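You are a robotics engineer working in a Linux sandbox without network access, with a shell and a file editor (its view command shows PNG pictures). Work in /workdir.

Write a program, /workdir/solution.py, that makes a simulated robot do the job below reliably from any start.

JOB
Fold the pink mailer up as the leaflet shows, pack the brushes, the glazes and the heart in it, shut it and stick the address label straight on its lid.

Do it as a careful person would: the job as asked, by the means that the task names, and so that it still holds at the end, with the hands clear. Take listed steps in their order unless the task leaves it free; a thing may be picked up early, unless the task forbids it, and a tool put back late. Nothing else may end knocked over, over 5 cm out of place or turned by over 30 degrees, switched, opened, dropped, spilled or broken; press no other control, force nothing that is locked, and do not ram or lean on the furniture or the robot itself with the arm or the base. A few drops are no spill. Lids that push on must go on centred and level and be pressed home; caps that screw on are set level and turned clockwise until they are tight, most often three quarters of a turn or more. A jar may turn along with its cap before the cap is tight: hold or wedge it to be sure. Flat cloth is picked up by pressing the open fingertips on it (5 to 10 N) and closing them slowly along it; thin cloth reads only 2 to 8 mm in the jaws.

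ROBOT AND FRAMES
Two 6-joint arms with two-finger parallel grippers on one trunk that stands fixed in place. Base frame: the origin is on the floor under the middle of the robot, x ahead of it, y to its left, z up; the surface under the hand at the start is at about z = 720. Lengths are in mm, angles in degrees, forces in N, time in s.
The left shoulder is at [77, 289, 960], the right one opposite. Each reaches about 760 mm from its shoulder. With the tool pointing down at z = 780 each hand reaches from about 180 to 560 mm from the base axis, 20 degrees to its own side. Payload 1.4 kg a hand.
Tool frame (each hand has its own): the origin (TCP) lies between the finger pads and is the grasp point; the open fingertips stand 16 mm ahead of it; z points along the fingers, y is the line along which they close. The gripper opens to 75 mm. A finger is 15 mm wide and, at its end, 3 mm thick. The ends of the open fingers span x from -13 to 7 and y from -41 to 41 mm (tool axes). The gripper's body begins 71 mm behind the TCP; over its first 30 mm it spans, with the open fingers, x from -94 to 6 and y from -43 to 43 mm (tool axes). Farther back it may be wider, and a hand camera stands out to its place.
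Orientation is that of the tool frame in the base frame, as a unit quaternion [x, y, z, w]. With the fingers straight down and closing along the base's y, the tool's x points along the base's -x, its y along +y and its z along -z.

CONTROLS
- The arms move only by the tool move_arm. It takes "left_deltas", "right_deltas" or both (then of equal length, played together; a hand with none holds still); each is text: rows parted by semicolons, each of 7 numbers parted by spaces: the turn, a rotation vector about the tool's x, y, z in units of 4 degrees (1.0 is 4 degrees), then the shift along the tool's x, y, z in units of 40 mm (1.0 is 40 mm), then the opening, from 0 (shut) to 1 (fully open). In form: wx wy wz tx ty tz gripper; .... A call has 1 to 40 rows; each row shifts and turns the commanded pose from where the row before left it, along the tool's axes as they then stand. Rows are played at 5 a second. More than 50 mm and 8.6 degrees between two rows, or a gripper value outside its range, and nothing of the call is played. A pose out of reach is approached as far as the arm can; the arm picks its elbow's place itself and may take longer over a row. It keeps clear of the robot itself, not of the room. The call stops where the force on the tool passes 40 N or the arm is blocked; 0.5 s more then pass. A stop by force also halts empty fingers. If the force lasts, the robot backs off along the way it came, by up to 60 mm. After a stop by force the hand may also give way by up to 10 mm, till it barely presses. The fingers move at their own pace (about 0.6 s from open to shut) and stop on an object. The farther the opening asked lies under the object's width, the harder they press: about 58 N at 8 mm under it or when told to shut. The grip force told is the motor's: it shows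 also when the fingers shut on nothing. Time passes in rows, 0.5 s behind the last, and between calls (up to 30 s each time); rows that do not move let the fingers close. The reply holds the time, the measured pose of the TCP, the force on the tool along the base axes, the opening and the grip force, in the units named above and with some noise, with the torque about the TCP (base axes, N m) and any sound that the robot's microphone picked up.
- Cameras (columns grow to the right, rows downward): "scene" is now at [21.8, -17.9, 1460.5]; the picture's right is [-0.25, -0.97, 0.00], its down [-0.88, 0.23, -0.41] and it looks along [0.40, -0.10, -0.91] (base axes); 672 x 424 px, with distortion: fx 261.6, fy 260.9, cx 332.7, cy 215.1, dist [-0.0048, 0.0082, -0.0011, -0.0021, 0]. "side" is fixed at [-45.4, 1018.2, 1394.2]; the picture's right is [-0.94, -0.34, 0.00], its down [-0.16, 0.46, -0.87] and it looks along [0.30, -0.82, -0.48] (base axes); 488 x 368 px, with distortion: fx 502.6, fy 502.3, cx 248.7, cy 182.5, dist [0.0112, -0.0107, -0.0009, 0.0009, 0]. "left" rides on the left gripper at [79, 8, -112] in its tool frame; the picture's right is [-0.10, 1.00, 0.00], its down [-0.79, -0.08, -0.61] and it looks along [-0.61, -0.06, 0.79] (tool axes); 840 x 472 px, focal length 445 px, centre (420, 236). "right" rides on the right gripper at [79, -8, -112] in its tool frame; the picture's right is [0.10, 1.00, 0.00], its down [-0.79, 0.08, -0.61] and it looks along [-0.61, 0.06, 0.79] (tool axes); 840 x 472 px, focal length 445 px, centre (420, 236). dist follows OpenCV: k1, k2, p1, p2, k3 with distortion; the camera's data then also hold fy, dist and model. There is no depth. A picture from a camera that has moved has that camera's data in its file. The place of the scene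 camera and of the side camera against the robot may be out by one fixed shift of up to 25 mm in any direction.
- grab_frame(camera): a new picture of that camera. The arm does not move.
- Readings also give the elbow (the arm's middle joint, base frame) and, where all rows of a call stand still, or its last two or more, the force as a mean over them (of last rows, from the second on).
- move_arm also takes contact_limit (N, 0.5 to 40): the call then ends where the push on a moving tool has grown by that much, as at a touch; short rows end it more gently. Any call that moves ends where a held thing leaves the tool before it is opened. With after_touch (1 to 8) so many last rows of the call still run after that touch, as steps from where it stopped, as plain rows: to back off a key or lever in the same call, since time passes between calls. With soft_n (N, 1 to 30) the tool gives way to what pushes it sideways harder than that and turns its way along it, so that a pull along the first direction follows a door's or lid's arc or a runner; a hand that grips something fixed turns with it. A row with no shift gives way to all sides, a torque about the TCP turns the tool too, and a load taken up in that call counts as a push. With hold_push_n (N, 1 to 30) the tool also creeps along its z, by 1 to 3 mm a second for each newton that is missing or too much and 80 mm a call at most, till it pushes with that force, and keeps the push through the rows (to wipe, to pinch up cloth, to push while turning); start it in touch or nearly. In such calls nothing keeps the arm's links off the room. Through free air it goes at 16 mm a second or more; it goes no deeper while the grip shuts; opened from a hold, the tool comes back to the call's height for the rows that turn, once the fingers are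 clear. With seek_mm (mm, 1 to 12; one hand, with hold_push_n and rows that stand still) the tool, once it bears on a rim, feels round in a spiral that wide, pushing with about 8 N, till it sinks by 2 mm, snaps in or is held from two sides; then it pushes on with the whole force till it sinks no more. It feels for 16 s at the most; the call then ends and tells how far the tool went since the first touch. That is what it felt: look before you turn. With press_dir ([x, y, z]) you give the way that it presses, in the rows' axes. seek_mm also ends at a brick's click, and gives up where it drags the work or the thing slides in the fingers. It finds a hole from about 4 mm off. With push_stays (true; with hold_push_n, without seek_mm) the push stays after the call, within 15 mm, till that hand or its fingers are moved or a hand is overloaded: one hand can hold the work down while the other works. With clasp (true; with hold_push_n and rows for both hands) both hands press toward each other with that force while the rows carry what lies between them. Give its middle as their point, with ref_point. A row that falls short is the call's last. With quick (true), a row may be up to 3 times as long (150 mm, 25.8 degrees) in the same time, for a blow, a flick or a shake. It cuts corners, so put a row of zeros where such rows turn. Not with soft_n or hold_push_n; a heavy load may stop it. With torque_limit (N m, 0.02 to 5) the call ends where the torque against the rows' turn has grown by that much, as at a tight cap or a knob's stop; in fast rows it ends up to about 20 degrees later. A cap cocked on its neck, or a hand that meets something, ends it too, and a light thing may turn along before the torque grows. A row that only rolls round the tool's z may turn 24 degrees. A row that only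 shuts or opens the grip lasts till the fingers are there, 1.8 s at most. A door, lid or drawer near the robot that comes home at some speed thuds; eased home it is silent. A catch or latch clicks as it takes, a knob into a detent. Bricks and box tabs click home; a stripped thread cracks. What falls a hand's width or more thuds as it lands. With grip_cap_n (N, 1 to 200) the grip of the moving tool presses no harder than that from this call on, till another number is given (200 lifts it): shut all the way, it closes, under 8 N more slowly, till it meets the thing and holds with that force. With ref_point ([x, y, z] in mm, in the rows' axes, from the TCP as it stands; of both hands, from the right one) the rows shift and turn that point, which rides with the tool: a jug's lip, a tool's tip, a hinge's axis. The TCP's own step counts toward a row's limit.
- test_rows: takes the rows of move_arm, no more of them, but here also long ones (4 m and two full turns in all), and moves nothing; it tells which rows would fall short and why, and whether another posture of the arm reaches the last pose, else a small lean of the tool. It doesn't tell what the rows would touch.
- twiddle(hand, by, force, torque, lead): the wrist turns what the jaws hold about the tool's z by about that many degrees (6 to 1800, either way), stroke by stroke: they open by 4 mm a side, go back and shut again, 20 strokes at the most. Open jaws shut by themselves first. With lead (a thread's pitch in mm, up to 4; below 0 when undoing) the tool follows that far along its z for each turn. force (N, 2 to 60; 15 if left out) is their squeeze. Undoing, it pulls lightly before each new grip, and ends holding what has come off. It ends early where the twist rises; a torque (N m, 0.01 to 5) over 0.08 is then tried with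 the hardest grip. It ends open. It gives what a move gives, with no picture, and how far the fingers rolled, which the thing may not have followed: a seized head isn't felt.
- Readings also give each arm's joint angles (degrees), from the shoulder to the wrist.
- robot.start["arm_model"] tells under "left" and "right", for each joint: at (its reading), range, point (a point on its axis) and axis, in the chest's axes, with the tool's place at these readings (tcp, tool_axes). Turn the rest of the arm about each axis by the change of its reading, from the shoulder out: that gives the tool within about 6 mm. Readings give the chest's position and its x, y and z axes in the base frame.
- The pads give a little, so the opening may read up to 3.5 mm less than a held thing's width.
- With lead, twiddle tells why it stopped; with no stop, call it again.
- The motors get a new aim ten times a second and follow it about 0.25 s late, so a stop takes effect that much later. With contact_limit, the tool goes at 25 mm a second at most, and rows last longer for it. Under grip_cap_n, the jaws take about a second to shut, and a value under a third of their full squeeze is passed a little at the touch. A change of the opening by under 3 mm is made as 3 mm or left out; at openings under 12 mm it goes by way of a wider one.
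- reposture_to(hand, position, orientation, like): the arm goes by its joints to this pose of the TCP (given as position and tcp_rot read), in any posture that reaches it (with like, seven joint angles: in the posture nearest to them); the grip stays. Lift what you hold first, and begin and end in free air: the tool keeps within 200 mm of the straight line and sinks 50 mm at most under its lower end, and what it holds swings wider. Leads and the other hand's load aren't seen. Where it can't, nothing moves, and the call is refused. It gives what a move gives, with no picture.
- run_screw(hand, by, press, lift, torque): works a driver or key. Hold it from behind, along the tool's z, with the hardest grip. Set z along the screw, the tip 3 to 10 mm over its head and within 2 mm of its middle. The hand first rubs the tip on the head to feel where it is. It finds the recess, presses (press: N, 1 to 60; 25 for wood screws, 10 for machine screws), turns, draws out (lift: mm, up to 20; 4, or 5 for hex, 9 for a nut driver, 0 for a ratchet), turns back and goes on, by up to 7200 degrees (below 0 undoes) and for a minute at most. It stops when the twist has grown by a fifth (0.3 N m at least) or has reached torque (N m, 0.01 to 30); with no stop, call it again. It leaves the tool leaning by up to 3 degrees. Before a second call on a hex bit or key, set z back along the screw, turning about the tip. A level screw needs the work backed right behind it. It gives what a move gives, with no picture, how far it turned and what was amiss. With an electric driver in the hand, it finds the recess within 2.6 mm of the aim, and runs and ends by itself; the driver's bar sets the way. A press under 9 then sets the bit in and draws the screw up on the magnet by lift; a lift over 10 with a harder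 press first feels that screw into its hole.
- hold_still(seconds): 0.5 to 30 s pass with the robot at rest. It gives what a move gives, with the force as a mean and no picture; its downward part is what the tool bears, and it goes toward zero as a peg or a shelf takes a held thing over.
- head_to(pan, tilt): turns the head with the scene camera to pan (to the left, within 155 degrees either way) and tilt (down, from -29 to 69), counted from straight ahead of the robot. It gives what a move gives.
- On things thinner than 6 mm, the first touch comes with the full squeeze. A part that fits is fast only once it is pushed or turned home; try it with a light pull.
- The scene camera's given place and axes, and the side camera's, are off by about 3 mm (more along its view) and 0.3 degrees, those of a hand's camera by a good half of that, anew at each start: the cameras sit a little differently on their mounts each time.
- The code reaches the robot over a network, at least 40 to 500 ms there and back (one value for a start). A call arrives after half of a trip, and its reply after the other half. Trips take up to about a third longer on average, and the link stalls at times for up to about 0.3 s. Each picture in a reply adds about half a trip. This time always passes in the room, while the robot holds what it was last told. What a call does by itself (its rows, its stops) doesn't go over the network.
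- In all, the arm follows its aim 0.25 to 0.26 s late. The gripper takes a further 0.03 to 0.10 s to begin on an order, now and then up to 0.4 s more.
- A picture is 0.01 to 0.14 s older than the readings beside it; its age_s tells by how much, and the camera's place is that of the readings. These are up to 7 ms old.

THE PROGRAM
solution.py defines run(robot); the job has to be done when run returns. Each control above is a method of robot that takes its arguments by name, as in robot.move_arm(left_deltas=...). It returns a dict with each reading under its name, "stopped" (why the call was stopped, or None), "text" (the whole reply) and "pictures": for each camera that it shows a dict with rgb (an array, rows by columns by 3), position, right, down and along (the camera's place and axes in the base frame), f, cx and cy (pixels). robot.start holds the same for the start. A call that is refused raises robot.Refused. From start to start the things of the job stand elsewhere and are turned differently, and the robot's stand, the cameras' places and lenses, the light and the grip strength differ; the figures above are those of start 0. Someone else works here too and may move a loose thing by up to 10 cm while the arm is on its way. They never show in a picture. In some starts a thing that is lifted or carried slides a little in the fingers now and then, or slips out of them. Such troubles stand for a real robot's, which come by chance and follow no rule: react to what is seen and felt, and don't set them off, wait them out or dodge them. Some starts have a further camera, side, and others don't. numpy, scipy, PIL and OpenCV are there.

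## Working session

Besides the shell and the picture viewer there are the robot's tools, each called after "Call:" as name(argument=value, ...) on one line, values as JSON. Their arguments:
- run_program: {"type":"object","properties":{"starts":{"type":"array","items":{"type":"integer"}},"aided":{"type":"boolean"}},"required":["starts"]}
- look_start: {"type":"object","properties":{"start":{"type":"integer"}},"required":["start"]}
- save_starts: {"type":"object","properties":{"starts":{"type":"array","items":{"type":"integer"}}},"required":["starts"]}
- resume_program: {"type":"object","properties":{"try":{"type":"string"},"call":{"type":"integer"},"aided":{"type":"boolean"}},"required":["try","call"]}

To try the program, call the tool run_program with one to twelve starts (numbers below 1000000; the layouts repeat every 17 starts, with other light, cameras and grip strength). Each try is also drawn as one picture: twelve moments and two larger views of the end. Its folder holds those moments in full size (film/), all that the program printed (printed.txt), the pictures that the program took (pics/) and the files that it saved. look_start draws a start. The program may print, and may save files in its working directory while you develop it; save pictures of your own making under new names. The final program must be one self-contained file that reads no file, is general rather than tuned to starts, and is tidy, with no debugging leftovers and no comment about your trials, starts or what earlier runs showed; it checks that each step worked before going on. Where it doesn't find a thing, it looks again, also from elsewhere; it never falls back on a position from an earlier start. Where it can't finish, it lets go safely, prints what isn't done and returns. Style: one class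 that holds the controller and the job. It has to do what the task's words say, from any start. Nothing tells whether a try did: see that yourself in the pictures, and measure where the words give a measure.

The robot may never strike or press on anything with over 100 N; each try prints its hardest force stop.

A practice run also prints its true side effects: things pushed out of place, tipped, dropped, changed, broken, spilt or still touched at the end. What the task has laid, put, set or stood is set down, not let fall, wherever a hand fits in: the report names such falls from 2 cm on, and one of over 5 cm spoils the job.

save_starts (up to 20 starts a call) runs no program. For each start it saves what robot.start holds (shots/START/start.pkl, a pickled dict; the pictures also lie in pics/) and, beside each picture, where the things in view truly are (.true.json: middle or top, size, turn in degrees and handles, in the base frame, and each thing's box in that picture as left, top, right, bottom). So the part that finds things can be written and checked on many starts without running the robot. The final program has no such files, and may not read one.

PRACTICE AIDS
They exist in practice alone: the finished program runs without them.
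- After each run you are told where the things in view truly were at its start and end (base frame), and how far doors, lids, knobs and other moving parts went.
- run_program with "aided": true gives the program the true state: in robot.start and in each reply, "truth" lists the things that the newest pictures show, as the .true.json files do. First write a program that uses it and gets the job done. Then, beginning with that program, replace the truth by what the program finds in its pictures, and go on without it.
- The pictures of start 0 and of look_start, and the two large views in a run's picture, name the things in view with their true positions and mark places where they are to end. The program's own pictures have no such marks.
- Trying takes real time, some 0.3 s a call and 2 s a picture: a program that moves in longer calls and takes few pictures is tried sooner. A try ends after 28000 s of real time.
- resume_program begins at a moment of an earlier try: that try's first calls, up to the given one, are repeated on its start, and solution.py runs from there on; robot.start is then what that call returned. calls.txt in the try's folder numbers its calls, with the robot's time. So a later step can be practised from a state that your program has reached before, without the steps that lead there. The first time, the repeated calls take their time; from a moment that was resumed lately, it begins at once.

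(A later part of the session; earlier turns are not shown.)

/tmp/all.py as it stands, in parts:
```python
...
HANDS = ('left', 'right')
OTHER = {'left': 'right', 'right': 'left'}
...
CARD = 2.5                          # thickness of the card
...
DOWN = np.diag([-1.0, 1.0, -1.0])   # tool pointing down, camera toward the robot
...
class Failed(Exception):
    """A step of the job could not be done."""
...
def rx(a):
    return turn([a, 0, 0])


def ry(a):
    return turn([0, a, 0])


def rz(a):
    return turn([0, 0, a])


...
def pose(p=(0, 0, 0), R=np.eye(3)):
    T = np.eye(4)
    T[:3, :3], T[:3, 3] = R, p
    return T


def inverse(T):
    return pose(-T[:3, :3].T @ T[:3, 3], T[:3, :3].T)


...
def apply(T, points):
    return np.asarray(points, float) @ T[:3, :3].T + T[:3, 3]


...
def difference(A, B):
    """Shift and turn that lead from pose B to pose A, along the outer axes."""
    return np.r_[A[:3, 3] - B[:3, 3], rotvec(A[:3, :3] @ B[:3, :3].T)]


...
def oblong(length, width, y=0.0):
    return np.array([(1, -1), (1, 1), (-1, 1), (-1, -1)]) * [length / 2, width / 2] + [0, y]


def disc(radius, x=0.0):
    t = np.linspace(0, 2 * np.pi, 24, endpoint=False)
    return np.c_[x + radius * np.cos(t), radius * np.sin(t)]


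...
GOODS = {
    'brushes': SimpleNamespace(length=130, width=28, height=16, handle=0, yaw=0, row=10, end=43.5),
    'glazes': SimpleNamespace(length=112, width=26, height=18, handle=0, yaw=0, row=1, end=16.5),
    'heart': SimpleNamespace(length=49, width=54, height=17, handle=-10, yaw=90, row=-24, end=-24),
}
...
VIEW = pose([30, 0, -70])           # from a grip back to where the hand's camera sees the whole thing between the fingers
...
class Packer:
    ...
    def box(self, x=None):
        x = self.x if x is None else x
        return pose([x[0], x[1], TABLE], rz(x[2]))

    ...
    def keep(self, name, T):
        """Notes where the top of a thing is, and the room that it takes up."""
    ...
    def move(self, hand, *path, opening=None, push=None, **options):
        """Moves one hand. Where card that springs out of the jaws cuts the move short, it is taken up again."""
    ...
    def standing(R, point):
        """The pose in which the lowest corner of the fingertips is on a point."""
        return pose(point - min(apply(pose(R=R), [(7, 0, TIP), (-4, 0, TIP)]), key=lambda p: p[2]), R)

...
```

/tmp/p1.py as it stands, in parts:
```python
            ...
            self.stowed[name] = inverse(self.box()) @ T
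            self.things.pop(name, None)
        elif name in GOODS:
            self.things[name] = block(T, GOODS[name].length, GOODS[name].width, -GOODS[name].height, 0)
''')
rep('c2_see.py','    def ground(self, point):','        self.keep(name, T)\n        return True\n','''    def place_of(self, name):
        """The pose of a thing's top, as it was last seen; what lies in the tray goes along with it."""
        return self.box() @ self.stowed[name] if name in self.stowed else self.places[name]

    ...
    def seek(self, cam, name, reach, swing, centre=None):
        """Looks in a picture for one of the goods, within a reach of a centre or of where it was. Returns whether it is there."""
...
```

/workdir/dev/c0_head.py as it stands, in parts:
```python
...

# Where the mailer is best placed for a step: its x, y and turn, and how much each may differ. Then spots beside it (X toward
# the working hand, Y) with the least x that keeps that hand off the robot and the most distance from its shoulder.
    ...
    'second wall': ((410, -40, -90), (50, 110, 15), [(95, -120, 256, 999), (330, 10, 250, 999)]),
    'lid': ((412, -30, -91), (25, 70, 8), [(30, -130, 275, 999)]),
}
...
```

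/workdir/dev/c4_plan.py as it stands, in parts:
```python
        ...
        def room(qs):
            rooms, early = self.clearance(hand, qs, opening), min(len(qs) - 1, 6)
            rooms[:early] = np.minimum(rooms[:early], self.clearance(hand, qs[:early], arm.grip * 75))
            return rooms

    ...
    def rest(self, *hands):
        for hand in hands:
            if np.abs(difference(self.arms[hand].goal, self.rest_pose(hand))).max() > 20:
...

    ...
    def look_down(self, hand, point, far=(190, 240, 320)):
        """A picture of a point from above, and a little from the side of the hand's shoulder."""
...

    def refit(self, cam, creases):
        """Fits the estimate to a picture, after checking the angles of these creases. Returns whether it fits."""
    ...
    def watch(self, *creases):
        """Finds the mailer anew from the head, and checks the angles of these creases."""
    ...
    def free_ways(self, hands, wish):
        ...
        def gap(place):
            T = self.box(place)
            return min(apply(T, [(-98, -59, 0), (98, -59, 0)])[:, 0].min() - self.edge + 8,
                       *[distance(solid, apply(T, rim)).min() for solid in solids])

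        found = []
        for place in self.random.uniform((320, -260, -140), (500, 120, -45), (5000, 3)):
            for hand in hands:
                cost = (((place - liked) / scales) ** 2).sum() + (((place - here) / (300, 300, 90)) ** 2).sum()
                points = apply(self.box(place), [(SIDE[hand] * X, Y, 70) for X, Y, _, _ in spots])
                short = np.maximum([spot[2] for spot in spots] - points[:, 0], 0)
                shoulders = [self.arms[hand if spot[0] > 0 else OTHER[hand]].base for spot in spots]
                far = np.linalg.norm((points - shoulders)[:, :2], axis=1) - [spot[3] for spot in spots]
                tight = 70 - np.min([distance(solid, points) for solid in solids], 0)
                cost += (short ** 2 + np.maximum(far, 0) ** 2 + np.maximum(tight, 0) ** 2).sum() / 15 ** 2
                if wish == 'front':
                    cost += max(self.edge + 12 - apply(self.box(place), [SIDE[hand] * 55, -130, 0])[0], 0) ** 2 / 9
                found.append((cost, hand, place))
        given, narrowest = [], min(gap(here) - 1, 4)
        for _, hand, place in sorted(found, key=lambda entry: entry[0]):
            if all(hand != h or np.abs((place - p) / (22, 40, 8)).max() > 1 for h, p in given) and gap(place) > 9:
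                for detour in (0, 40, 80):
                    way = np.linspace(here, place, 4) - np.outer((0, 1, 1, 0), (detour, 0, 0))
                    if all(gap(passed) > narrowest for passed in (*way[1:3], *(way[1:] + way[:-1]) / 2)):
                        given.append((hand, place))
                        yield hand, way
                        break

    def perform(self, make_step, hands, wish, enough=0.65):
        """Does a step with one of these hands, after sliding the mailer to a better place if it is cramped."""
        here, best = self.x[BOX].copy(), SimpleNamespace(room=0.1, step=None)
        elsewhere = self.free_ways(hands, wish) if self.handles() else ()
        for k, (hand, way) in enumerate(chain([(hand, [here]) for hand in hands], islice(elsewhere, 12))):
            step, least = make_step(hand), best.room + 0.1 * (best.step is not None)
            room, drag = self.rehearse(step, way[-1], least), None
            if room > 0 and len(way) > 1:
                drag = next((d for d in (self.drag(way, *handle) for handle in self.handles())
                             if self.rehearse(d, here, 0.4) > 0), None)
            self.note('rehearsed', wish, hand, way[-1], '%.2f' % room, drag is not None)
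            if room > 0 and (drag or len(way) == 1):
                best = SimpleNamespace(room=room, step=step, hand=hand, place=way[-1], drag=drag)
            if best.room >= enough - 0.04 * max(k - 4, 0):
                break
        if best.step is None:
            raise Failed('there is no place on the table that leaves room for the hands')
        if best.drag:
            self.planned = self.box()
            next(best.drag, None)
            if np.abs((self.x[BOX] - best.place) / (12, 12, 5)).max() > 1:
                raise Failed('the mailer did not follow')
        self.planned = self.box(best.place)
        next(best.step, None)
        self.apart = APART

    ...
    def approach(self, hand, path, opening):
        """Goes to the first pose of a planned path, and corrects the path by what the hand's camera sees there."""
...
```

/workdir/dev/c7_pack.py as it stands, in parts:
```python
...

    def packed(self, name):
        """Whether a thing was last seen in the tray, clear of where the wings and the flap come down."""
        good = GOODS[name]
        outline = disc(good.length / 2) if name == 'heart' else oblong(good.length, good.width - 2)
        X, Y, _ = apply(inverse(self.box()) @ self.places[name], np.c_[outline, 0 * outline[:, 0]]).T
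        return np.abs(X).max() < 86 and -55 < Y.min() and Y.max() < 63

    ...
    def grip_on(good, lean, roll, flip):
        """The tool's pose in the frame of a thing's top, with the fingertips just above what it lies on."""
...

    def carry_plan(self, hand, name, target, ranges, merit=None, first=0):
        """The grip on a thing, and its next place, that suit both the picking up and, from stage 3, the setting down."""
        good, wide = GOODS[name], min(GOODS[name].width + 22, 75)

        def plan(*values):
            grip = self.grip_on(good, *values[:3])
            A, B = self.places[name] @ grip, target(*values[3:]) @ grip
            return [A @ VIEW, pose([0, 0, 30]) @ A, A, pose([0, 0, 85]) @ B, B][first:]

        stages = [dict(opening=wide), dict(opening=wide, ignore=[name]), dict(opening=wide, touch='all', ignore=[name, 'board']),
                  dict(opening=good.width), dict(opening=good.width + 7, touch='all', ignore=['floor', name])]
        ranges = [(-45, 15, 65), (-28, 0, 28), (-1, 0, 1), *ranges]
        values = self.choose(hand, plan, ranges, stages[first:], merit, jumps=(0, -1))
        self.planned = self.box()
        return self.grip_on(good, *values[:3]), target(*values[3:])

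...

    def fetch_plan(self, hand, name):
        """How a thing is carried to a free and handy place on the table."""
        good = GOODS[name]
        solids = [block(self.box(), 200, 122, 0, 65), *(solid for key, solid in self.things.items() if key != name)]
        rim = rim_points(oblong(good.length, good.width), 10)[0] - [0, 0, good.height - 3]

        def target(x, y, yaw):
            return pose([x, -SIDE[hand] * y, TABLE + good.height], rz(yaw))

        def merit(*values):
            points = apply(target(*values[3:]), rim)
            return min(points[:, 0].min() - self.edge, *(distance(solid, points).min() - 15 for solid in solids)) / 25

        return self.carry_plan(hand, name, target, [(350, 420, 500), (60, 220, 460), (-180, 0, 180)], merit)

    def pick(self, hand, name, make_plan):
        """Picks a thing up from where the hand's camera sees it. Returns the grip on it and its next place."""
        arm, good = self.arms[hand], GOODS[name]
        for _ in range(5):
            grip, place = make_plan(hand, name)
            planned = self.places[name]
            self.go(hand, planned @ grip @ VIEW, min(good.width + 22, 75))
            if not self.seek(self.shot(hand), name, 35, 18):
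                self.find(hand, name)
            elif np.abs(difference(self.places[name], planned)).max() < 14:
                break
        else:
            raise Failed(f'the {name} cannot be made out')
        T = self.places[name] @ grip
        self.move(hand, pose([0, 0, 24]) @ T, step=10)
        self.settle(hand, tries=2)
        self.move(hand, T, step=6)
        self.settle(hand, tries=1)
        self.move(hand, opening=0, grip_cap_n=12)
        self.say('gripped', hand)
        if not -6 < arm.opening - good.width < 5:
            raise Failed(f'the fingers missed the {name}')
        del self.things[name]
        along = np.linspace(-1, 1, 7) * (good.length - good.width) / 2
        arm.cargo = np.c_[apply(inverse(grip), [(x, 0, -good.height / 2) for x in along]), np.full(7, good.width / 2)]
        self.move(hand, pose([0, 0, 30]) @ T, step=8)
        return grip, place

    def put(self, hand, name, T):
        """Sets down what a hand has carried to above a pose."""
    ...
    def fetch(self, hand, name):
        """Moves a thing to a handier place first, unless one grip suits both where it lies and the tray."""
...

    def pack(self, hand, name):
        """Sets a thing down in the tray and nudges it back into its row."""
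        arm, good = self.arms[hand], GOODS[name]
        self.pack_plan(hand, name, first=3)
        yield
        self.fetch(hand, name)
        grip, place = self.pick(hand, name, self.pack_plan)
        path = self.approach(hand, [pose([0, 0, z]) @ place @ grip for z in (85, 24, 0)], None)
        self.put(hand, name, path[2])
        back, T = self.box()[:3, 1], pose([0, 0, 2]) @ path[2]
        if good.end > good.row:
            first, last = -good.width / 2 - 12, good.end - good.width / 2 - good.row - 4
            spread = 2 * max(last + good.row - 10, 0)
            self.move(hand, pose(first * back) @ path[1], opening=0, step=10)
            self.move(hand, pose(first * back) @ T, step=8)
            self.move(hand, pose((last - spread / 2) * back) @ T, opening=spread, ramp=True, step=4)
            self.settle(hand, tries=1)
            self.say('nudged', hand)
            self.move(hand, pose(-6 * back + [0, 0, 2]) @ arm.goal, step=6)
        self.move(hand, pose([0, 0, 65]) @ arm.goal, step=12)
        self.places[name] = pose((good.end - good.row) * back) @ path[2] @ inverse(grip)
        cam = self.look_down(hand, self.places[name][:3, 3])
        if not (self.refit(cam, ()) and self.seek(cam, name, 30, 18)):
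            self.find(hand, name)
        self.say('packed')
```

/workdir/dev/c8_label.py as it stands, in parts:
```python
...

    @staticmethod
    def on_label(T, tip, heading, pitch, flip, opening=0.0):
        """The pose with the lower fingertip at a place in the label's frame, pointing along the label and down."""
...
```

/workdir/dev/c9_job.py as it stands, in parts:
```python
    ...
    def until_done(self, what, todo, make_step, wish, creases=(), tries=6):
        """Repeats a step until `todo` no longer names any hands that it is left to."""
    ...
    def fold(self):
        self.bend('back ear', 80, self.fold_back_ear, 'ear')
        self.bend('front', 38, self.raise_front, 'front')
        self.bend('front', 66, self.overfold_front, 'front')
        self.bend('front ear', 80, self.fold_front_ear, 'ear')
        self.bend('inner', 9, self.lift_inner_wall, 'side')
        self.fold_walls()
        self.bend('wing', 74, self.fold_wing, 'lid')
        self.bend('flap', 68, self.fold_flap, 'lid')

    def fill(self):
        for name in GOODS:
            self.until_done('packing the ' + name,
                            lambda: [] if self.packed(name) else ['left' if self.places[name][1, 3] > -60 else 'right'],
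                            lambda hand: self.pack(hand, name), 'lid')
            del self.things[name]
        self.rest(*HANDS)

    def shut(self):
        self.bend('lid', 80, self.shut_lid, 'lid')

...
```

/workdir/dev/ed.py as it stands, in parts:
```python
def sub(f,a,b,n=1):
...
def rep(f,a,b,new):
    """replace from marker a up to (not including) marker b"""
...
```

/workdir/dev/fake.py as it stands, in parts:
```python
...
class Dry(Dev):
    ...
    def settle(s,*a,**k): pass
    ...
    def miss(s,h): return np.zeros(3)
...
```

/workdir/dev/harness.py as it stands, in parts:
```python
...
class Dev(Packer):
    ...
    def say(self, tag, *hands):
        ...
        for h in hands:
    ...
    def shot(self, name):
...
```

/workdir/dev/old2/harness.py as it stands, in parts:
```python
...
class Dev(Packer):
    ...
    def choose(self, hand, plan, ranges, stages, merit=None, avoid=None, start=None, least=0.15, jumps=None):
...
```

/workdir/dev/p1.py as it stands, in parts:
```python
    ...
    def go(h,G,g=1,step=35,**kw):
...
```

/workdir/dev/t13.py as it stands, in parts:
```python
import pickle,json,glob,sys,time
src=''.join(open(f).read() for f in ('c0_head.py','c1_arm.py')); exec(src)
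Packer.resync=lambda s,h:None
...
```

```bash
cd /workdir/dev; python3 - <<'EOF'
s=open('/tmp/p1.py').read()
s=s.replace("""'        self.keep(name, T)\\n        return True\\n','''    def place_of""","""None,'''    def place_of""")
open('/tmp/p1.py','w').write(s)
EOF
PYTHONPATH=. python3 /tmp/p1.py && cat > /tmp/p2.py <<'EOF'
from ed import *
rep('c7_pack.py','    def packed(self, name):','    @staticmethod\n    def grip_on','''    def lies_behind(self, name, line):
        """Whether a thing was last seen in the tray, behind a line and clear of where the wings come down."""
        if name not in self.stowed:
            return False
        good = GOODS[name]
        outline = disc(good.length / 2) if name == 'heart' else oblong(good.length, good.width - 2)
        X, Y, _ = apply(self.stowed[name], np.c_[outline, 0 * outline[:, 0]]).T
        return np.abs(X).max() < 86 and line < Y.min() and Y.max() < 64

    def find(self, hand, name):
        """Seeks a thing that is not where it was, with a hand's camera: first where the head sees its like."""
        self.rest(hand)
        last, tray = self.place_of(name)[:3, 3], self.box()[:3, 3]
        points = [last, tray, (last + tray) / 2, *(last + rz(angle) @ [110, 0, 0] for angle in (0, 120, 240))]
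        if self.seek(self.watch(), name, 330, 180):
            points.insert(0, self.places[name][:3, 3])
        for point in points:
            with suppress(Failed):
                if self.seek(self.look_down(hand, point), name, 130, 180, point):
                    return
        self.keep(name, pose(last, self.places[name][:3, :3]))
        raise Failed(f'the {name} cannot be found')

''')
rep('c7_pack.py','    def carry_plan(','    def fetch_plan(','''    def wide_for(self, name):
        """The opening with which the fingers come down over a thing."""
        return min(GOODS[name].width + (12 if name in self.stowed else 22), 75)

    def carry_plan(self, hand, name, target, ranges, merit=None, first=0):
        """The grip on a thing, and its next place, that suit both the picking up and, from stage 3, the setting down."""
        good, wide, start = GOODS[name], self.wide_for(name), self.place_of(name)

        def plan(*values):
            grip = self.grip_on(good, *values[:3])
            A, B = start @ grip, target(*values[3:]) @ grip
            return [A @ VIEW, pose([0, 0, 30]) @ A, A, pose([0, 0, 85]) @ B, B][first:]

        stages = [dict(opening=wide), dict(opening=wide, ignore=[name]),
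                  dict(opening=wide, touch='all', ignore=[name, 'board', 'floor']),
                  dict(opening=good.width), dict(opening=good.width + 7, touch='all', ignore=['floor', name])]
        ranges = [(-45, 15, 65), (-28, 0, 28), (-1, 0, 1), *ranges]
        values = self.choose(hand, plan, ranges, stages[first:], merit, jumps=(0, -1))
        self.planned = self.box()
        return self.grip_on(good, *values[:3]), target(*values[3:])

    def pack_plan(self, hand, name, first=0):
        """How a thing is carried into the tray."""
        good, row = GOODS[name], GOODS[name].row
        if name == 'heart':
            row += np.clip(self.stowed['glazes'][1, 3] - GOODS['glazes'].end + 1, -5, 0)

        def target(around):
            return self.box() @ pose([0, row, CARD + good.height], rz(good.yaw + 180 * (around > 0)))

        return self.carry_plan(hand, name, target, [(-1, 0, 1)], first=first)

''')
rep('c7_pack.py','        for _ in range(5):\n            grip, place = make_plan','        self.move(hand, pose([0, 0, 24]) @ T, step=10)\n        self.settle(hand, tries=2)\n        self.move(hand, T, step=6)','''        for _ in range(5):
            grip, place = make_plan(hand, name)
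            planned = self.place_of(name)
            self.go(hand, planned @ grip @ VIEW, self.wide_for(name))
            if not self.seek(self.shot(hand), name, 35, 18):
                self.find(hand, name)
                raise Failed(f'the {name} had moved')
            if np.abs(difference(self.places[name], planned)).max() < 14:
                break
        T = self.places[name] @ grip
''')
sub('c7_pack.py','''        del self.things[name]
        along''','''        self.things.pop(name, None)
        along''')
rep('c7_pack.py','    def pack(self, hand, name):',None,'''    def inspect(self, hand, name):
        """Raises a hand out of the tray and sees where a thing has come to lie."""
        self.move(hand, pose([0, 0, 65]) @ self.arms[hand].goal, step=12)
        cam = self.look_down(hand, self.place_of(name)[:3, 3])
        if not (self.refit(cam, ()) and self.seek(cam, name, 30, 18)):
            self.find(hand, name)
        self.say('packed')

    def pack(self, hand, name):
        """Sets a thing down in the tray, where the hand has room."""
        self.pack_plan(hand, name, first=3 * (name not in self.stowed))
        yield
        self.fetch(hand, name)
        grip, place = self.pick(hand, name, self.pack_plan)
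        T = self.approach(hand, [pose([0, 0, z]) @ place @ grip for z in (85, 0)], None)[1]
        self.put(hand, name, T)
        self.keep(name, T @ inverse(grip))
        self.inspect(hand, name)

    def nudge_back(self, hand, name):
        """Pushes a thing in the tray back into its row: with shut fingers, which open for the last of the way."""
        good, lies = GOODS[name], self.stowed[name]
        X, Y = lies[:2, 3]
        first = Y - (good.width / 2 + 8 * abs(lies[1, 0])) / abs(lies[0, 0]) - 12
        last = good.end - good.width / 2 - 4
        spread = 2 * max(last - max(first, 10), 0)

        def plan(lean, roll, flip):
            R = self.box()[:3, :3] @ rx(roll) @ rz(180 * (flip > 0)) @ ry(-lean) @ DOWN
            near, far = (self.standing(R, apply(self.box(), [X, y, CARD + 4 + gap / 2 * abs(np.sin(np.radians(roll)))]))
                         for y, gap in ((first, 0), (last - spread / 2, spread)))
            return [pose([0, 0, 85]) @ near, near, far]

        stages = [dict(opening=0), *(dict(opening=gap, touch='all', ignore=['floor']) for gap in (0, spread))]
        path = plan(*self.choose(hand, plan, [(-45, 15, 45), (-10, 0, 14 if spread else 30), (-1, 0, 1)], stages))
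        yield
        path = self.approach(hand, path, 0)
        self.move(hand, pose([0, 0, 20]) @ path[1], step=10)
        self.settle(hand, tries=2)
        self.move(hand, path[1], step=6)
        if self.miss(hand)[2] < 8:
            self.move(hand, path[2], opening=spread, ramp=True, step=4)
            self.settle(hand, tries=1)
            self.say('nudged', hand)
            self.move(hand, pose(self.box()[:3, :3] @ [0, -6, 2]) @ path[2], step=6)
            self.stowed[name] = pose([X, good.end, lies[2, 3]])
        self.leeway += 2
        self.inspect(hand, name)
''')
rep('c9_job.py','    def fill(self):','    def shut(self):','''    def stow(self, name):
        """Brings a thing into the tray and into its row."""
        def nudgeable():
            return name != 'heart' and self.lies_behind(name, -36) and abs(self.stowed[name][0, 0]) > 0.85

        def todo():
            if self.lies_behind(name, GOODS[name].line - self.leeway):
                return []
            hand = 'left' if self.place_of(name)[1, 3] > -60 else 'right'
            return [hand, OTHER[hand]] if name in self.stowed else [hand]

        self.leeway = 0.0
        self.until_done('packing the ' + name, todo, lambda hand: (self.nudge_back if nudgeable() else self.pack)(hand, name),
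                        'lid', tries=10)

    def fill(self):
        for name in GOODS:
            self.stow(name)
        self.rest(*HANDS)

''')
EOF
PYTHONPATH=. python3 /tmp/p2.py; cat /tmp/f1.txt; grep -n "seek\|places\|stowed" fake.py harness.py dry.py c8_label.py | head -30
```

```text
bear (left hand); columns yaw -135 -120 -105 -90 -75 -60 -45 for y=-160 | -60 | 40
340  .  8 10 10  4  .  . |  9 10  . 10 11 10  7 |  1 10 11 10 10 10  6
fake.py:43:    def seek(s,cam,name,*a): s.keep(name,s.places[name]); return True
fake.py:45:        p=s.places['label'][:3,3]; s.look(h,p,0.25*unit((p-s.arms[h].base)*[1,1,0])-[0,0,1],(130,170,260))
fake.py:59:        if j.WORLD: j.things,j.places,j.edge=j.WORLD['things'],j.WORLD['places'],j.WORLD['edge']; j.x=j.WORLD['x']
harness.py:75:                                 truth=dict(self.robot.truth), q={h: self.arms[h].q for h in HANDS}, o={h: self.arms[h].opening for h in HANDS}, places=dict(self.places)))
c8_label.py:14:            cam = self.look_down(hand, self.places['label'][:3, 3], far)
c8_label.py:15:            score, T = self.locate(cam, 'label', self.places['label'], reach, 12 if reach < 100 else 48, DARK)
c8_label.py:16:            self.note('label', '%.2f' % score, difference(T, self.places['label'])[[0, 1, 5]])
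c8_label.py:29:        return [(self.on_label(self.places['label'], tip, heading, pitch, flip, gap), gap) for tip, gap in tips]
c8_label.py:90:        if self.locate(self.shot('scene'), 'label', self.places['label'], 20, 24, DARK)[0] > 0.6:
```

```bash
cd /workdir/dev; pkill -f fmap.py; cat > /tmp/p3.py <<'EOF'
from ed import *
rep('c0_head.py','# Where the mailer is best placed','    \'side\':','''# Where the mailer is best placed for a step: its x, y and turn (for the left hand; mirrored for the right one), and how
# much each may differ. Then spots beside it (X toward the working hand, Y) with the least x that keeps that hand off the
# robot and the most distance from its shoulder.
WISHES = {
    'back ear': ((400, -40, -90), (60, 110, 25), [(150, 90, 300, 500)]),
    'front': ((395, -40, -78), (50, 110, 25), [(40, -122, 262, 470)]),
    'overfold': ((385, -40, -66), (60, 110, 14), [(40, -60, 280, 500)]),
    'front ear': ((400, -40, -104), (60, 110, 18), [(150, -60, 290, 500)]),
''')
sub('c0_head.py',"'lid': ((412, -30, -91)","'lid': ((412, -30, -90)")
sub('c4_plan.py',"cost = (((place - liked) / scales) ** 2).sum()","best = liked if hand == 'left' else (*liked[:2], -180 - liked[2])\n                cost = (((place - best) / scales) ** 2).sum()")
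sub('c4_plan.py',"if all(hand != h or np.abs((place - p) / (22, 40, 8)).max() > 1 for h, p in given) and gap(place) > 9:",
"spacing = np.array([22, 40, 8]) * (1 + len(given) / 20)\n            if all(hand != h or np.abs((place - p) / spacing).max() > 1 for h, p in given) and gap(place) > 9:")
sub('c4_plan.py',"islice(elsewhere, 12)","islice(elsewhere, 26)")
sub('c9_job.py',"self.fold_back_ear, 'ear')","self.fold_back_ear, 'back ear')")
sub('c9_job.py',"self.overfold_front, 'front')","self.overfold_front, 'overfold')")
sub('c9_job.py',"self.fold_front_ear, 'ear')","self.fold_front_ear, 'front ear')")
EOF
PYTHONPATH=. python3 /tmp/p3.py; cat fake.py; cat dryall.sh; cat e51.py; cat mk.sh; cat res.sh
```

```text
"""offline stand-in robot: ideal kinematics, no physics; for syntax/planner checks"""
import pickle,json,glob,sys,time,os
exec(compile(''.join(open(f).read() for f in sorted(glob.glob('/workdir/dev/c[0-9]_*.py')))+open('/workdir/dev/harness.py').read(),'/tmp/all.py','exec'))
open('/tmp/all.py','w').write(''.join(open(f).read() for f in sorted(glob.glob('/workdir/dev/c[0-9]_*.py')))+open('/workdir/dev/harness.py').read())
class Fake:
    Refused=RuntimeError
    def __init__(s,n):
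        s.start=pickle.load(open(f'/workdir/shots/{n}/start.pkl','rb')); s.r=dict(s.start); s.j=Packer(s); s.rows=0; s.width={h:0 for h in HANDS}
        s.T={h:s.j.arms[h].read for h in HANDS}; s.things={}
        for f in glob.glob(f'/workdir/shots/{n}/pics/*.true.json'):
            for t in json.load(open(f))['things']: s.things[t['name']]=t
    def move_arm(s,**k):
        n=0
        for h in HANDS:
            if h+'_deltas' in k:
                rows=k[h+'_deltas'].split(';'); n=len(rows)
                for row in rows:
                    v=np.array(row.split(),float); assert np.linalg.norm(v[:3])*4<8.6 and np.linalg.norm(v[3:6])*40<50
                    s.T[h]=s.T[h]@pose(v[3:6]*40,turn(v[:3]*4))
                q=s.j.solve(h,s.T[h])[0]
                s.r.update({h+'_joint angles':list(np.insert(q,2,0)),h+'_position':s.T[h][:3,3],h+'_tcp_rot':Rotation.from_matrix(s.T[h][:3,:3]).as_quat(),h+'_opening':max(v[6]*75,s.width[h])})
        s.r.update(stopped=None,text='',time=s.r['time']+n*0.2+0.9); return dict(s.r)
    def hold_still(s,**k): return dict(s.r)
    def head_to(s,**k): return dict(s.r)
    def grab_frame(s,**k): return {}
class Dry(Dev):
    KEEP=False
    def shot(s,n): return None
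    def realign(s,h): pass
    def settle(s,*a,**k): pass
    def track(s,c,**k): return True
    def gauge(s,*a): return False
    def heave(s,g): return True
    def overfold_front(s,h):
        g=super().overfold_front(h); next(g); yield; s.holding(h,2.5,next,g,None)
    def say(s,tag,*h):
        if tag.startswith('STEP'): log(tag,'t%d'%s.reply['time'],'cpu %d'%(time.process_time()-s.t0),s.x[:3])
    def lab(s,*a): pass
    def mark(s,n): pass
    def pry(s,g): return True
    def seat(s,h): return True
    def miss(s,h): return np.zeros(3)
    def seek(s,cam,name,*a): s.keep(name,s.places[name]); return True
    def spot_label_old(s,h):
        p=s.places['label'][:3,3]; s.look(h,p,0.25*unit((p-s.arms[h].base)*[1,1,0])-[0,0,1],(130,170,260))
    def locate(s,cam,name,frame,*a): return 1.0,frame
    def holding(s,h,w,f,*a):
        s.robot.r.width[h]=w
        try: return f(*a)
        finally: s.robot.r.width[h]=0
    def pinch(s,h,n,p): return s.holding(h,2.5,super().pinch,h,n,p)
    def roll(s,h):
        g=super().roll(h); next(g); yield; s.holding(h,10,next,g,None)
    def pack(s,h,n):
        g=super().pack(h,n); next(g); yield; s.holding(h,GOODS[n].width,next,g,None)
    def survey(j):
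        T=j.robot.r.things; j.play({h:[j.rest_pose(h)] for h in HANDS}); t=T['pink mailer']
        j.x[:3]=*t['centre'][:2],t['yaw']
        if j.WORLD: j.things,j.places,j.edge=j.WORLD['things'],j.WORLD['places'],j.WORLD['edge']; j.x=j.WORLD['x']
def offline(n):
    j=Dry.make(Fake(n)); j.t0=time.process_time(); f=f'/workdir/dev/worlds/{n}.pkl'
    j.WORLD=pickle.load(open(f,'rb')) if os.path.exists(f) else None
    return j
#!/bin/bash
# dryall.sh layouts...   (two at a time, in the background)
cd /workdir/dev; rm -f /tmp/dry*.txt /tmp/dryerr*
printf '%s\n' "$@" | WHY=1 OMP_NUM_THREADS=1 xargs -P2 -I{} sh -c 'timeout 500 python3 dry.py {} > /tmp/dryerr{} 2>&1'
for n in "$@"; do echo "== $n $(grep STEP /tmp/dry$n.txt | tail -1 | cut -c1-90) $(tail -1 /tmp/dry$n.txt | cut -c1-60) $(tail -n1 /tmp/dryerr$n | cut -c1-150)"; grep -E "TROUBLE" /tmp/dry$n.txt | cut -c1-150 | uniq -c | head -3; done
CK=None
def experiment(j):
    j.survey(); j.say('surveyed'); j.mark('cal')
    pickle.dump(dict(things=j.things,places=j.places,edge=j.edge,x=j.x),open('world.pkl','wb'))
    T=j.robot.truth
    if T:
        m=T['pink mailer']; G=j.box()@inverse(pose([*m['centre'][:2],720],rz(m['yaw'])))
        for n,k in (('brushes','brushes'),('glazes','glazes'),('heart','heart'),('board','goods board'),('label','address label')):
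            if k in T:
                t=T[k]; log('ERR',n,difference(j.places[n],G@pose([*t['centre'][:2],t['foot_top_z'][1]],rz(t['yaw']-90*(n=='heart'))))[[0,1,2,5]])
    log('edge',j.edge,'leaflet',j.places['leaflet'][:3,3],{h:j.things[h+' furniture'].T[1,3] for h in HANDS})
    j.fold(); j.fill(); j.shut(); j.label(); j.snap('scene'); j.say('DONE'); print('done',j.label_off)
#!/bin/bash
cd /workdir/dev; cat c[0-9]_*.py harness.py $1 > ../solution.py; python3 -m py_compile ../solution.py
#!/bin/bash
# res.sh <ck file> [most troubles] [python body]
cd /workdir; body=${3:-"j.fold(); j.fill(); j.shut(); j.label()"}
cat > dev/eres.py <<F
CK='$(realpath $1)'
def experiment(j):
    j.troubles=0; MOST[0]=${2:-3}
    $body
    j.snap('scene'); j.say('DONE'); print('done',j.label_off)
F
bash dev/mk.sh eres.py; python3 -c "
import pickle; from types import SimpleNamespace
print('call',pickle.load(open('$1','rb'))[0])"
```

```bash
cd /workdir/dev; sed -i 's/s.keep(name,s.places\[name\]); return True/s.keep(name,s.place_of(name)); return True/' fake.py; bash dryall.sh 5 8; cat harness.py
```

```text
== 5 STEP pressing the label on t1057 cpu 124 [433.3 -54.8 -93.9] DONE 
== 8 STEP pressing the label on t939 cpu 93 [414.3 -28.2 -90.9] DONE 

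import pickle, os, glob, json, time as _time, traceback
np.set_printoptions(precision=1, suppress=True, linewidth=220)
SHORT = {'front wall': 'F', 'back wall': 'B', 'lid': 'L', 'tuck flap': 'T', 'left front ear': 'lfe', 'left back ear': 'lbe', 'right front ear': 'rfe', 'right back ear': 'rbe',
         'left outer wall': 'lo', 'left wall top': 'lt', 'left inner wall': 'li', 'right outer wall': 'ro', 'right wall top': 'rt', 'right inner wall': 'ri', 'left lid wing': 'lw', 'right lid wing': 'rw'}
LONG = {'F': 'front', 'B': 'back', 'L': 'lid', 'T': 'flap', 'lfe': 'left front ear', 'lbe': 'left back ear', 'rfe': 'right front ear', 'rbe': 'right back ear', 'lo': 'left outer', 'lt': 'left top', 'li': 'left inner',
        'ro': 'right outer', 'rt': 'right top', 'ri': 'right inner', 'lw': 'left wing', 'rw': 'right wing'}
LOGFILE, MOST = [None], [7]
def log(*a):
    if LOGFILE[0] is None: LOGFILE[0] = open('log.txt', 'w')
    print(*a, file=LOGFILE[0], flush=True)
class Counter:
    def __init__(s, robot, n=0): s.r, s.n, s.start, s.Refused, s.truth, s.pics = robot, n, robot.start, robot.Refused, {}, 0
    def __getattr__(s, k):
        def f(**kw):
            r = getattr(s.r, k)(**kw); s.n += 1
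            if r.get('truth'):
                new = {t['name']: t for t in r['truth']}
                for wall in ('front', 'back'):
                    for side in ('left', 'right'):
                        e, m = new.get('pink mailer %s %s ear' % (side, wall)), new.get('pink mailer', s.truth.get('pink mailer'))
                        if e and m and 'pink mailer %s wall' % wall not in new:
                            a = np.array(e['axis']) * (1 if (side == 'left') == (wall == 'back') else -1); y = rz(m['yaw'])[:, 1] * (1 if wall == 'back' else -1)
                            new['pink mailer %s wall' % wall] = dict(now=np.degrees(np.arctan2(a[2], a @ y)))
                s.truth.update(new)
            if k != 'grab_frame' and k != 'test_rows':
                ex = [l for l in r['text'].split('\n') if l and not l.startswith(('left_', 'right_', 'chest', 'head', 'time', 'left joints', 'right joints'))]
                ex = [l[:200] for l in ex if not l.startswith('stops so far')]
                if ex: log('  !%d' % s.n, ex)
                if 'would meet' in r['text']: log('   q', r['left_joint angles'], r['right_joint angles'], r['left_opening'], r['right_opening'])
            return r
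        return f
class Dev(Packer):
    DATA, WHY, KEEP = [], 0, True
    def truth(self):
        T = self.robot.truth; out = []
        for k, v in SHORT.items():
            t = T.get('pink mailer ' + k)
            if t and abs(t['now']) > 1.5: out.append('%s%d' % (v, t['now']))
        m = T.get('pink mailer')
        return (('box%s y%d t%d ' % ([int(v) for v in m['centre']], m['yaw'], m['tilt'])) if m else '') + ' '.join(out)
    def belief(self):
        T = self.robot.truth; A = self.angles(); m = T.get('pink mailer')
        if not m: return 'est %s ' % self.x[:3] + ' '.join('%s%d' % (k, A[v]) for k, v in LONG.items() if abs(A[v]) > 1.5)
        off = ['%s%+d' % (v, A[LONG[v]] - T['pink mailer ' + k]['now']) for k, v in SHORT.items() if 'pink mailer ' + k in T and abs(A[LONG[v]] - T['pink mailer ' + k]['now']) > 4]
        return 'off %s ' % np.r_[self.x[:2] - m['centre'][:2], wrap(self.x[2] - m['yaw'])] + ' '.join(off)
    def say(self, tag, *hands):
        s = '#%d t%d %s ' % (self.robot.n, self.reply['time'], tag)
        for h in hands:
            a = self.arms[h]; s += '%s miss%s F%s o%.0f ' % (h[0], self.miss(h), (self.box()[:3, :3].T @ a.force).round().astype(int), a.opening)
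        t = self.truth().split(); old = getattr(self, 'told', []); self.told = t
        if not hands: log(s + '| ' + ' '.join(t), '|', self.belief(), self.goods()); return
        if t[:5] == old[:5]: t = t[5:]
        log(s + '| ' + ' '.join(w for w in t if w not in old[5:]))
    def mark(self, name):
        d = {k: v for k, v in self.__dict__.items() if k not in ('robot', 'reply')}
        pickle.dump((self.robot.n, self.reply['time'], d), open('ck_%s.pkl' % name, 'wb')); log('MARK', name, 'call', self.robot.n, 'time %d cpu %d' % (self.reply['time'], _time.process_time()))
    @classmethod
    def make(cls, robot, ck=None):
        if ck is None: return cls(Counter(robot))
        n, t, d = pickle.load(open(ck, 'rb')); j = cls.__new__(cls); j.__dict__.update(d); j.robot = Counter(robot, n); j.reply = robot.start; j.robot.truth = {'pink mailer': dict(centre=[*j.x[:2], 722], yaw=j.x[2], tilt=0)}; j.told = []
        j.__dict__.setdefault('clicks', 0); j.__dict__.setdefault('apart', APART); j.__dict__.setdefault('unfinished', set()); j.take(robot.start); j.__dict__.setdefault('label_laid', False); j.__dict__.setdefault('label_off', None)
        for a in j.arms.values(): a.__dict__.setdefault('retreat', [])
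        return j
    def recover(self, *a):
        self.troubles = getattr(self, 'troubles', 0) + 1
        if self.troubles > MOST[0]: raise KeyboardInterrupt
        super().recover(*a)
    def note(self, *a): log(' ', *[np.array(v) if isinstance(v, (list, tuple)) else v for v in a])
    def tracked(self, cam, n, agree, x): log('  track', cam.name, n, '%.2f' % agree, 'moved', (x - self.x)[:3])
    def shot(self, name):
        cam = super().shot(name)
        if self.KEEP:
            Dev.DATA.append(dict(tag=self.robot.n, cam={k: v for k, v in cam.__dict__.items() if k not in ('rgb', 'light', 'pink', 'hidden', 'raw')}, png=cv2.imencode('.png', cam.raw)[1], x=self.x.copy(), P=self.P.copy(),
                                 truth=dict(self.robot.truth), q={h: self.arms[h].q for h in HANDS}, o={h: self.arms[h].opening for h in HANDS}, places=dict(self.places)))
        return cam
    def chosen(self, hand, plan, stages, avoid, room, v):
        if room < max(self.least, 0.5) and self.WHY: self.why(hand, plan(*v), stages, avoid, v, room)
    def why(self, hand, poses, stages, avoid, v, room):
        q, m = self.true_joints(hand, np.array(poses)); out = []
        for k, st in enumerate(stages):
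            c = self.clearance(hand, q[k:k + 1], avoid=avoid, **st)[0]; s = '%d:' % k
            if m[k] < 6: s += ' lim%.0f %s' % (m[k], q[k].astype(int))
            if c < 0.6:
                s += ' c%.1f' % c
                for n in [*PANELS, *self.things, 'plate']:
                    if self.clearance(hand, q[k:k + 1], avoid=avoid, **{**st, 'ignore': [*st.get('ignore', ()), n]})[0] > c + 0.01: s += ' ' + n; break
                else: s += ' arm' if self.clearance(hand, q[k:k + 1], avoid=np.array([[0, 0, 9e3, 1.]]), **st)[0] > c + 0.01 else ' table?'
            if len(s) > 3: out.append(s)
        log('    why', plan_name(), hand, np.array(v), 'room %.2f' % room, '; '.join(out)[:260])
    def goods(self):
        m = self.robot.truth.get('pink mailer')
        if not m: return ''
        B = inverse(pose([*m['centre'][:2], 720], rz(m['yaw'])))
        return '; '.join('%s %s y%d t%d' % (n[:3], apply(B, t['centre']), wrap(t['yaw'] - m['yaw']), t['tilt']) for n, t in self.robot.truth.items() if n in (*GOODS, 'address label') and np.abs(apply(B, t['centre'])[:2]).max() < 120)
    def lab(self, tag, hand):
        if not self.robot.truth: return
        self.shot(hand); t = self.robot.truth.get('address label'); T = self.tool(hand); I = inverse(T)
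        log('#%d' % self.robot.n, tag, 'label', t['centre'], 'yaw', t['yaw'], 'tilt', t['tilt'], t['foot_top_z'], 'tip', apply(T, [1.5, 0, TIP]), 'o%.1f' % self.arms[hand].opening, self.goods())
    def snap(self, *names):
        if self.KEEP: return [self.shot(n) for n in names]
    def done(self): pickle.dump(Dev.DATA, open('data.pkl', 'wb'))
def plan_name():
    return [f.name for f in traceback.extract_stack() if f.name not in ('why', 'chosen', 'choose', 'plan_name')][-1]
def where(e): return ' '.join('%s:%d' % (f.name, f.lineno) for f in traceback.extract_tb(e.__traceback__)[-5:])
def run(robot):
    j = Dev.make(robot, CK)
    try: experiment(j)
    except Failed as e:
        log('FAILED', e, where(e)); print('FAILED', e); j.snap('scene'); log(j.truth())
    except KeyboardInterrupt: print('too many troubles'); j.snap('scene')
    finally: j.done()
```

```bash
cd /workdir/dev; sed -i "s/j.__dict__.setdefault('clicks', 0);/j.__dict__.setdefault('clicks', 0); j.__dict__.setdefault('stowed', {}); j.__dict__.setdefault('leeway', 0.0);/" harness.py; bash mk.sh e51.py; cat sum.sh
```

```text
#!/bin/bash
# compact summary of logs
for f in "$@"; do echo "== $f: $(grep -c -e '-9.00' $f) rejected;" $(grep -E "rehearsed" $f | grep -v -e '-9.00' | awk '{printf "%s%s:%s%s ", $2, substr($3,1,1), $(NF-1), ($NF=="True"?"*":"")}'); grep -E "TROUBLE|FAILED|DONE|label plan" $f | cut -c1-230 | uniq | head -${N:-5}; done
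```

Call:
run_program(starts=[29,31,32,33,35,36,39,37,38,40,41,43], aided=true)

```text
start 29: the program ran to its end; ended at 1670 s after 715 calls; force stops 1, the hardest at 44 N; side effects: none; picture: runs/077_start29/film.png
truly, at the start (base frame, mm): pink mailer middle [342.0, -87.0, 721.0], turned -106.0 degrees; brushes middle [288.0, 249.0, 738.0], turned 88.0 degrees; pink mailer inside top [346.0, -88.0, 723.0], turned -106.0 degrees; glazes middle [363.0, 249.0, 739.0], turned 93.0 degrees; heart middle [439.0, 269.0, 738.0], turned 84.0 degrees; address label middle [373.0, -533.0, 795.0], turned -91.0 degrees; pink mailer front wall middle [256.0, -61.0, 721.0], turned to 0.0 degrees (shut 90.0, open 0.0); pink mailer right outer wall middle [306.0, -211.0, 721.0], turned to -0.0 degrees (shut 90.0, open 0.0); pink mailer right front ear middle [223.0, -178.0, 721.0], turned to -0.0 degrees (shut 90.0, open 0.0); pink mailer back wall middle [429.0, -112.0, 721.0], turned to -0.0 degrees (shut 90.0, open 0.0); pink mailer right wall top middle [296.0, -245.0, 721.0], turned to 0.0 degrees (shut 90.0, open 0.0); pink mailer right back ear middle [394.0, -228.0, 721.0], turned to 0.0 degrees (shut 90.0, open 0.0); pink mailer left outer wall middle [379.0, 38.0, 721.0], turned to -0.0 degrees (shut 90.0, open 0.0); pink mailer left front ear middle [291.0, 55.0, 721.0], turned to -0.0 degrees (shut 90.0, open 0.0); pink mailer right inner wall middle [286.0, -278.0, 721.0], turned to 0.0 degrees (shut 90.0, open 0.0); pink mailer left back ear middle [462.0, 5.0, 721.0], turned to 0.0 degrees (shut 90.0, open 0.0)
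truly, at the end (base frame, mm): pink mailer middle [418.0, -32.0, 721.0], turned -90.0 degrees; brushes middle [427.0, -37.0, 731.0], turned 91.0 degrees; pink mailer inside top [422.0, -32.0, 723.0], turned -90.0 degrees; glazes middle [363.0, 249.0, 739.0], turned 93.0 degrees; heart middle [439.0, 269.0, 738.0], turned 84.0 degrees; address label middle [373.0, -533.0, 795.0], turned -91.0 degrees; pink mailer front wall middle [358.0, -32.0, 753.0], turned to 89.6 degrees (shut 90.0, open 0.0); pink mailer left wall top middle [417.0, 63.0, 785.0], turned to 89.7 degrees (shut 90.0, open 0.0); pink mailer lid middle [508.0, -31.0, 833.0], turned to -31.3 degrees (shut 90.0, open 0.0); pink mailer right wall top middle [418.0, -127.0, 784.0], turned to 91.0 degrees (shut 90.0, open 0.0); pink mailer back wall middle [477.0, -31.0, 753.0], turned to 89.3 degrees (shut 90.0, open 0.0); pink mailer left inner wall middle [417.0, 60.0, 754.0], turned to 89.7 degrees (shut 90.0, open 0.0); pink mailer left lid wing middle [488.0, 57.0, 846.0], turned to 86.3 degrees (shut 90.0, open 0.0); pink mailer left front ear middle [384.0, 63.0, 752.0], turned to 89.5 degrees (shut 90.0, open 0.0); pink mailer right inner wall middle [418.0, -123.0, 753.0], turned to 88.4 degrees (shut 90.0, open 0.0); pink mailer right lid wing middle [489.0, -120.0, 846.0], turned to 85.7 degrees (shut 90.0, open 0.0)
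truly, parts that move: pink mailer front wall turns from 90 (shut) to 0 (open) degrees: 0 at the start, 0 to 138 on the way, 89.6 at the end; pink mailer right outer wall turns from 90 (shut) to 0 (open) degrees: -0 at the start, -0 to 90.5 on the way, 89.6 at the end; pink mailer right front ear turns from 90 (shut) to 0 (open) degrees: -0 at the start, -4.8 to 161.9 on the way, 89.5 at the end; pink mailer back wall turns from 90 (shut) to 0 (open) degrees: -0 at the start, -0.2 to 91.2 on the way, 89.3 at the end; pink mailer right wall top turns from 90 (shut) to 0 (open) degrees: 0 at the start, -0.6 to 91.5 on the way, 91 at the end; pink mailer right back ear turns from 90 (shut) to 0 (open) degrees: 0 at the start, 0 to 172 on the way, 89.5 at the end; pink mailer left outer wall turns from 90 (shut) to 0 (open) degrees: -0 at the start, -0.1 to 92 on the way, 89.6 at the end; pink mailer left front ear turns from 90 (shut) to 0 (open) degrees: -0 at the start, -4.8 to 161 on the way, 89.5 at the end
FAILED packing the brushes did not work

start 31: the program ran to its end; ended at 1677 s after 759 calls; force stops 1, the hardest at 40 N; side effects: none; picture: runs/077_start31/film.png
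truly, at the start (base frame, mm): pink mailer middle [369.0, -155.0, 721.0], turned -112.0 degrees; brushes middle [449.0, 214.0, 738.0], turned -159.0 degrees; pink mailer inside top [372.0, -157.0, 723.0], turned -112.0 degrees; glazes middle [420.0, 283.0, 739.0], turned -154.0 degrees; heart middle [373.0, 345.0, 738.0], turned -163.0 degrees; address label middle [439.0, -459.0, 795.0], turned -124.0 degrees; pink mailer front wall middle [285.0, -122.0, 721.0], turned to 0.0 degrees (shut 90.0, open 0.0); pink mailer left front ear middle [330.0, -10.0, 721.0], turned to -0.0 degrees (shut 90.0, open 0.0); pink mailer left inner wall middle [442.0, 30.0, 721.0], turned to 0.0 degrees (shut 90.0, open 0.0); pink mailer left wall top middle [429.0, -2.0, 721.0], turned to -0.0 degrees (shut 90.0, open 0.0); goods board middle [420.0, 283.0, 725.0], turned -157.0 degrees; pink mailer right front ear middle [241.0, -235.0, 721.0], turned to -0.0 degrees (shut 90.0, open 0.0); pink mailer left outer wall middle [417.0, -34.0, 721.0], turned to -0.0 degrees (shut 90.0, open 0.0); pink mailer right outer wall middle [321.0, -276.0, 721.0], turned to -0.0 degrees (shut 90.0, open 0.0); pink mailer back wall middle [453.0, -189.0, 721.0], turned to -0.0 degrees (shut 90.0, open 0.0); pink mailer right wall top middle [308.0, -308.0, 721.0], turned to -0.0 degrees (shut 90.0, open 0.0)
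truly, at the end (base frame, mm): pink mailer middle [446.0, -62.0, 721.0], turned -101.0 degrees; brushes middle [458.0, -64.0, 731.0], turned 79.0 degrees; pink mailer inside top [450.0, -63.0, 723.0], turned -101.0 degrees; glazes middle [420.0, 283.0, 739.0], turned -154.0 degrees; heart middle [373.0, 345.0, 738.0], turned -163.0 degrees; address label middle [439.0, -459.0, 795.0], turned -124.0 degrees; pink mailer front wall middle [388.0, -51.0, 753.0], turned to 89.5 degrees (shut 90.0, open 0.0); pink mailer right wall top middle [428.0, -156.0, 785.0], turned to 88.4 degrees (shut 90.0, open 0.0); pink mailer left wall top middle [464.0, 31.0, 785.0], turned to 84.7 degrees (shut 90.0, open 0.0); pink mailer lid middle [534.0, -79.0, 834.0], turned to -30.7 degrees (shut 90.0, open 0.0); pink mailer back wall middle [504.0, -73.0, 753.0], turned to 89.3 degrees (shut 90.0, open 0.0); pink mailer right inner wall middle [429.0, -152.0, 754.0], turned to 90.9 degrees (shut 90.0, open 0.0); pink mailer right front ear middle [396.0, -150.0, 752.0], turned to 89.5 degrees (shut 90.0, open 0.0); pink mailer left inner wall middle [463.0, 28.0, 754.0], turned to 94.6 degrees (shut 90.0, open 0.0); pink mailer left front ear middle [431.0, 37.0, 752.0], turned to 89.5 degrees (shut 90.0, open 0.0); pink mailer right outer wall middle [428.0, -159.0, 753.0], turned to 89.6 degrees (shut 90.0, open 0.0)
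truly, parts that move: pink mailer front wall turns from 90 (shut) to 0 (open) degrees: 0 at the start, 0 to 137.8 on the way, 89.5 at the end; pink mailer left front ear turns from 90 (shut) to 0 (open) degrees: -0 at the start, -4.4 to 160.7 on the way, 89.5 at the end; pink mailer left inner wall turns from 90 (shut) to 0 (open) degrees: 0 at the start, 0 to 109.8 on the way, 94.6 at the end; pink mailer left wall top turns from 90 (shut) to 0 (open) degrees: -0 at the start, -0.2 to 85 on the way, 84.7 at the end; pink mailer right front ear turns from 90 (shut) to 0 (open) degrees: -0 at the start, -4.4 to 161.4 on the way, 89.5 at the end; pink mailer left outer wall turns from 90 (shut) to 0 (open) degrees: -0 at the start, -0.1 to 91.6 on the way, 89.6 at the end; pink mailer right outer wall turns from 90 (shut) to 0 (open) degrees: -0 at the start, -0 to 90.5 on the way, 89.6 at the end; pink mailer back wall turns from 90 (shut) to 0 (open) degrees: -0 at the start, -0.2 to 91.2 on the way, 89.3 at the end
FAILED packing the brushes did not work

start 32: the program ran to its end; ended at 1808 s after 764 calls; force stops 0; side effects: none; picture: runs/077_start32/film.png
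truly, at the start (base frame, mm): pink mailer middle [378.0, 41.0, 721.0], turned -65.0 degrees; brushes middle [618.0, 430.0, 738.0], turned -110.0 degrees; pink mailer inside top [382.0, 43.0, 723.0], turned -65.0 degrees; glazes middle [547.0, 453.0, 739.0], turned -105.0 degrees; heart middle [469.0, 458.0, 738.0], turned -114.0 degrees; address label middle [410.0, -370.0, 795.0], turned -60.0 degrees; pink mailer front wall middle [296.0, 4.0, 721.0], turned to 0.0 degrees (shut 90.0, open 0.0); pink mailer left inner wall middle [295.0, 222.0, 721.0], turned to 0.0 degrees (shut 90.0, open 0.0); pink mailer right front ear middle [347.0, -106.0, 721.0], turned to -0.0 degrees (shut 90.0, open 0.0); pink mailer left wall top middle [309.0, 191.0, 721.0], turned to -0.0 degrees (shut 90.0, open 0.0); pink mailer left front ear middle [247.0, 114.0, 721.0], turned to -0.0 degrees (shut 90.0, open 0.0); pink mailer left outer wall middle [324.0, 159.0, 721.0], turned to -0.0 degrees (shut 90.0, open 0.0); pink mailer left back ear middle [409.0, 188.0, 721.0], turned to 0.0 degrees (shut 90.0, open 0.0); pink mailer right outer wall middle [432.0, -77.0, 721.0], turned to -0.0 degrees (shut 90.0, open 0.0); pink mailer right wall top middle [447.0, -109.0, 721.0], turned to -0.0 degrees (shut 90.0, open 0.0); pink mailer left lid wing middle [496.0, 216.0, 721.0], turned to 0.0 degrees (shut 90.0, open 0.0)
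truly, at the end (base frame, mm): pink mailer middle [407.0, -33.0, 721.0], turned -90.0 degrees; brushes middle [450.0, -21.0, 731.0], turned 90.0 degrees; pink mailer inside top [411.0, -33.0, 723.0], turned -90.0 degrees; glazes middle [422.0, -28.0, 732.0], turned 91.0 degrees; heart middle [379.0, -32.0, 731.0], turned -90.0 degrees; address label middle [406.0, -56.0, 784.0], turned -89.0 degrees; label feeder middle [449.0, -347.0, 757.0], turned -60.0 degrees; goods board middle [547.0, 453.0, 725.0], turned -108.0 degrees; pink mailer right wall top middle [407.0, -128.0, 785.0], turned to 88.5 degrees (shut 90.0, open 0.0); pink mailer right front ear middle [374.0, -128.0, 752.0], turned to 89.6 degrees (shut 90.0, open 0.0); pink mailer right outer wall middle [407.0, -132.0, 753.0], turned to 89.6 degrees (shut 90.0, open 0.0); pink mailer right inner wall middle [407.0, -125.0, 754.0], turned to 90.8 degrees (shut 90.0, open 0.0); pink mailer right lid wing middle [408.0, -121.0, 759.0], turned to 89.1 degrees (shut 90.0, open 0.0); pink mailer right back ear middle [439.0, -128.0, 751.0], turned to 89.6 degrees (shut 90.0, open 0.0)
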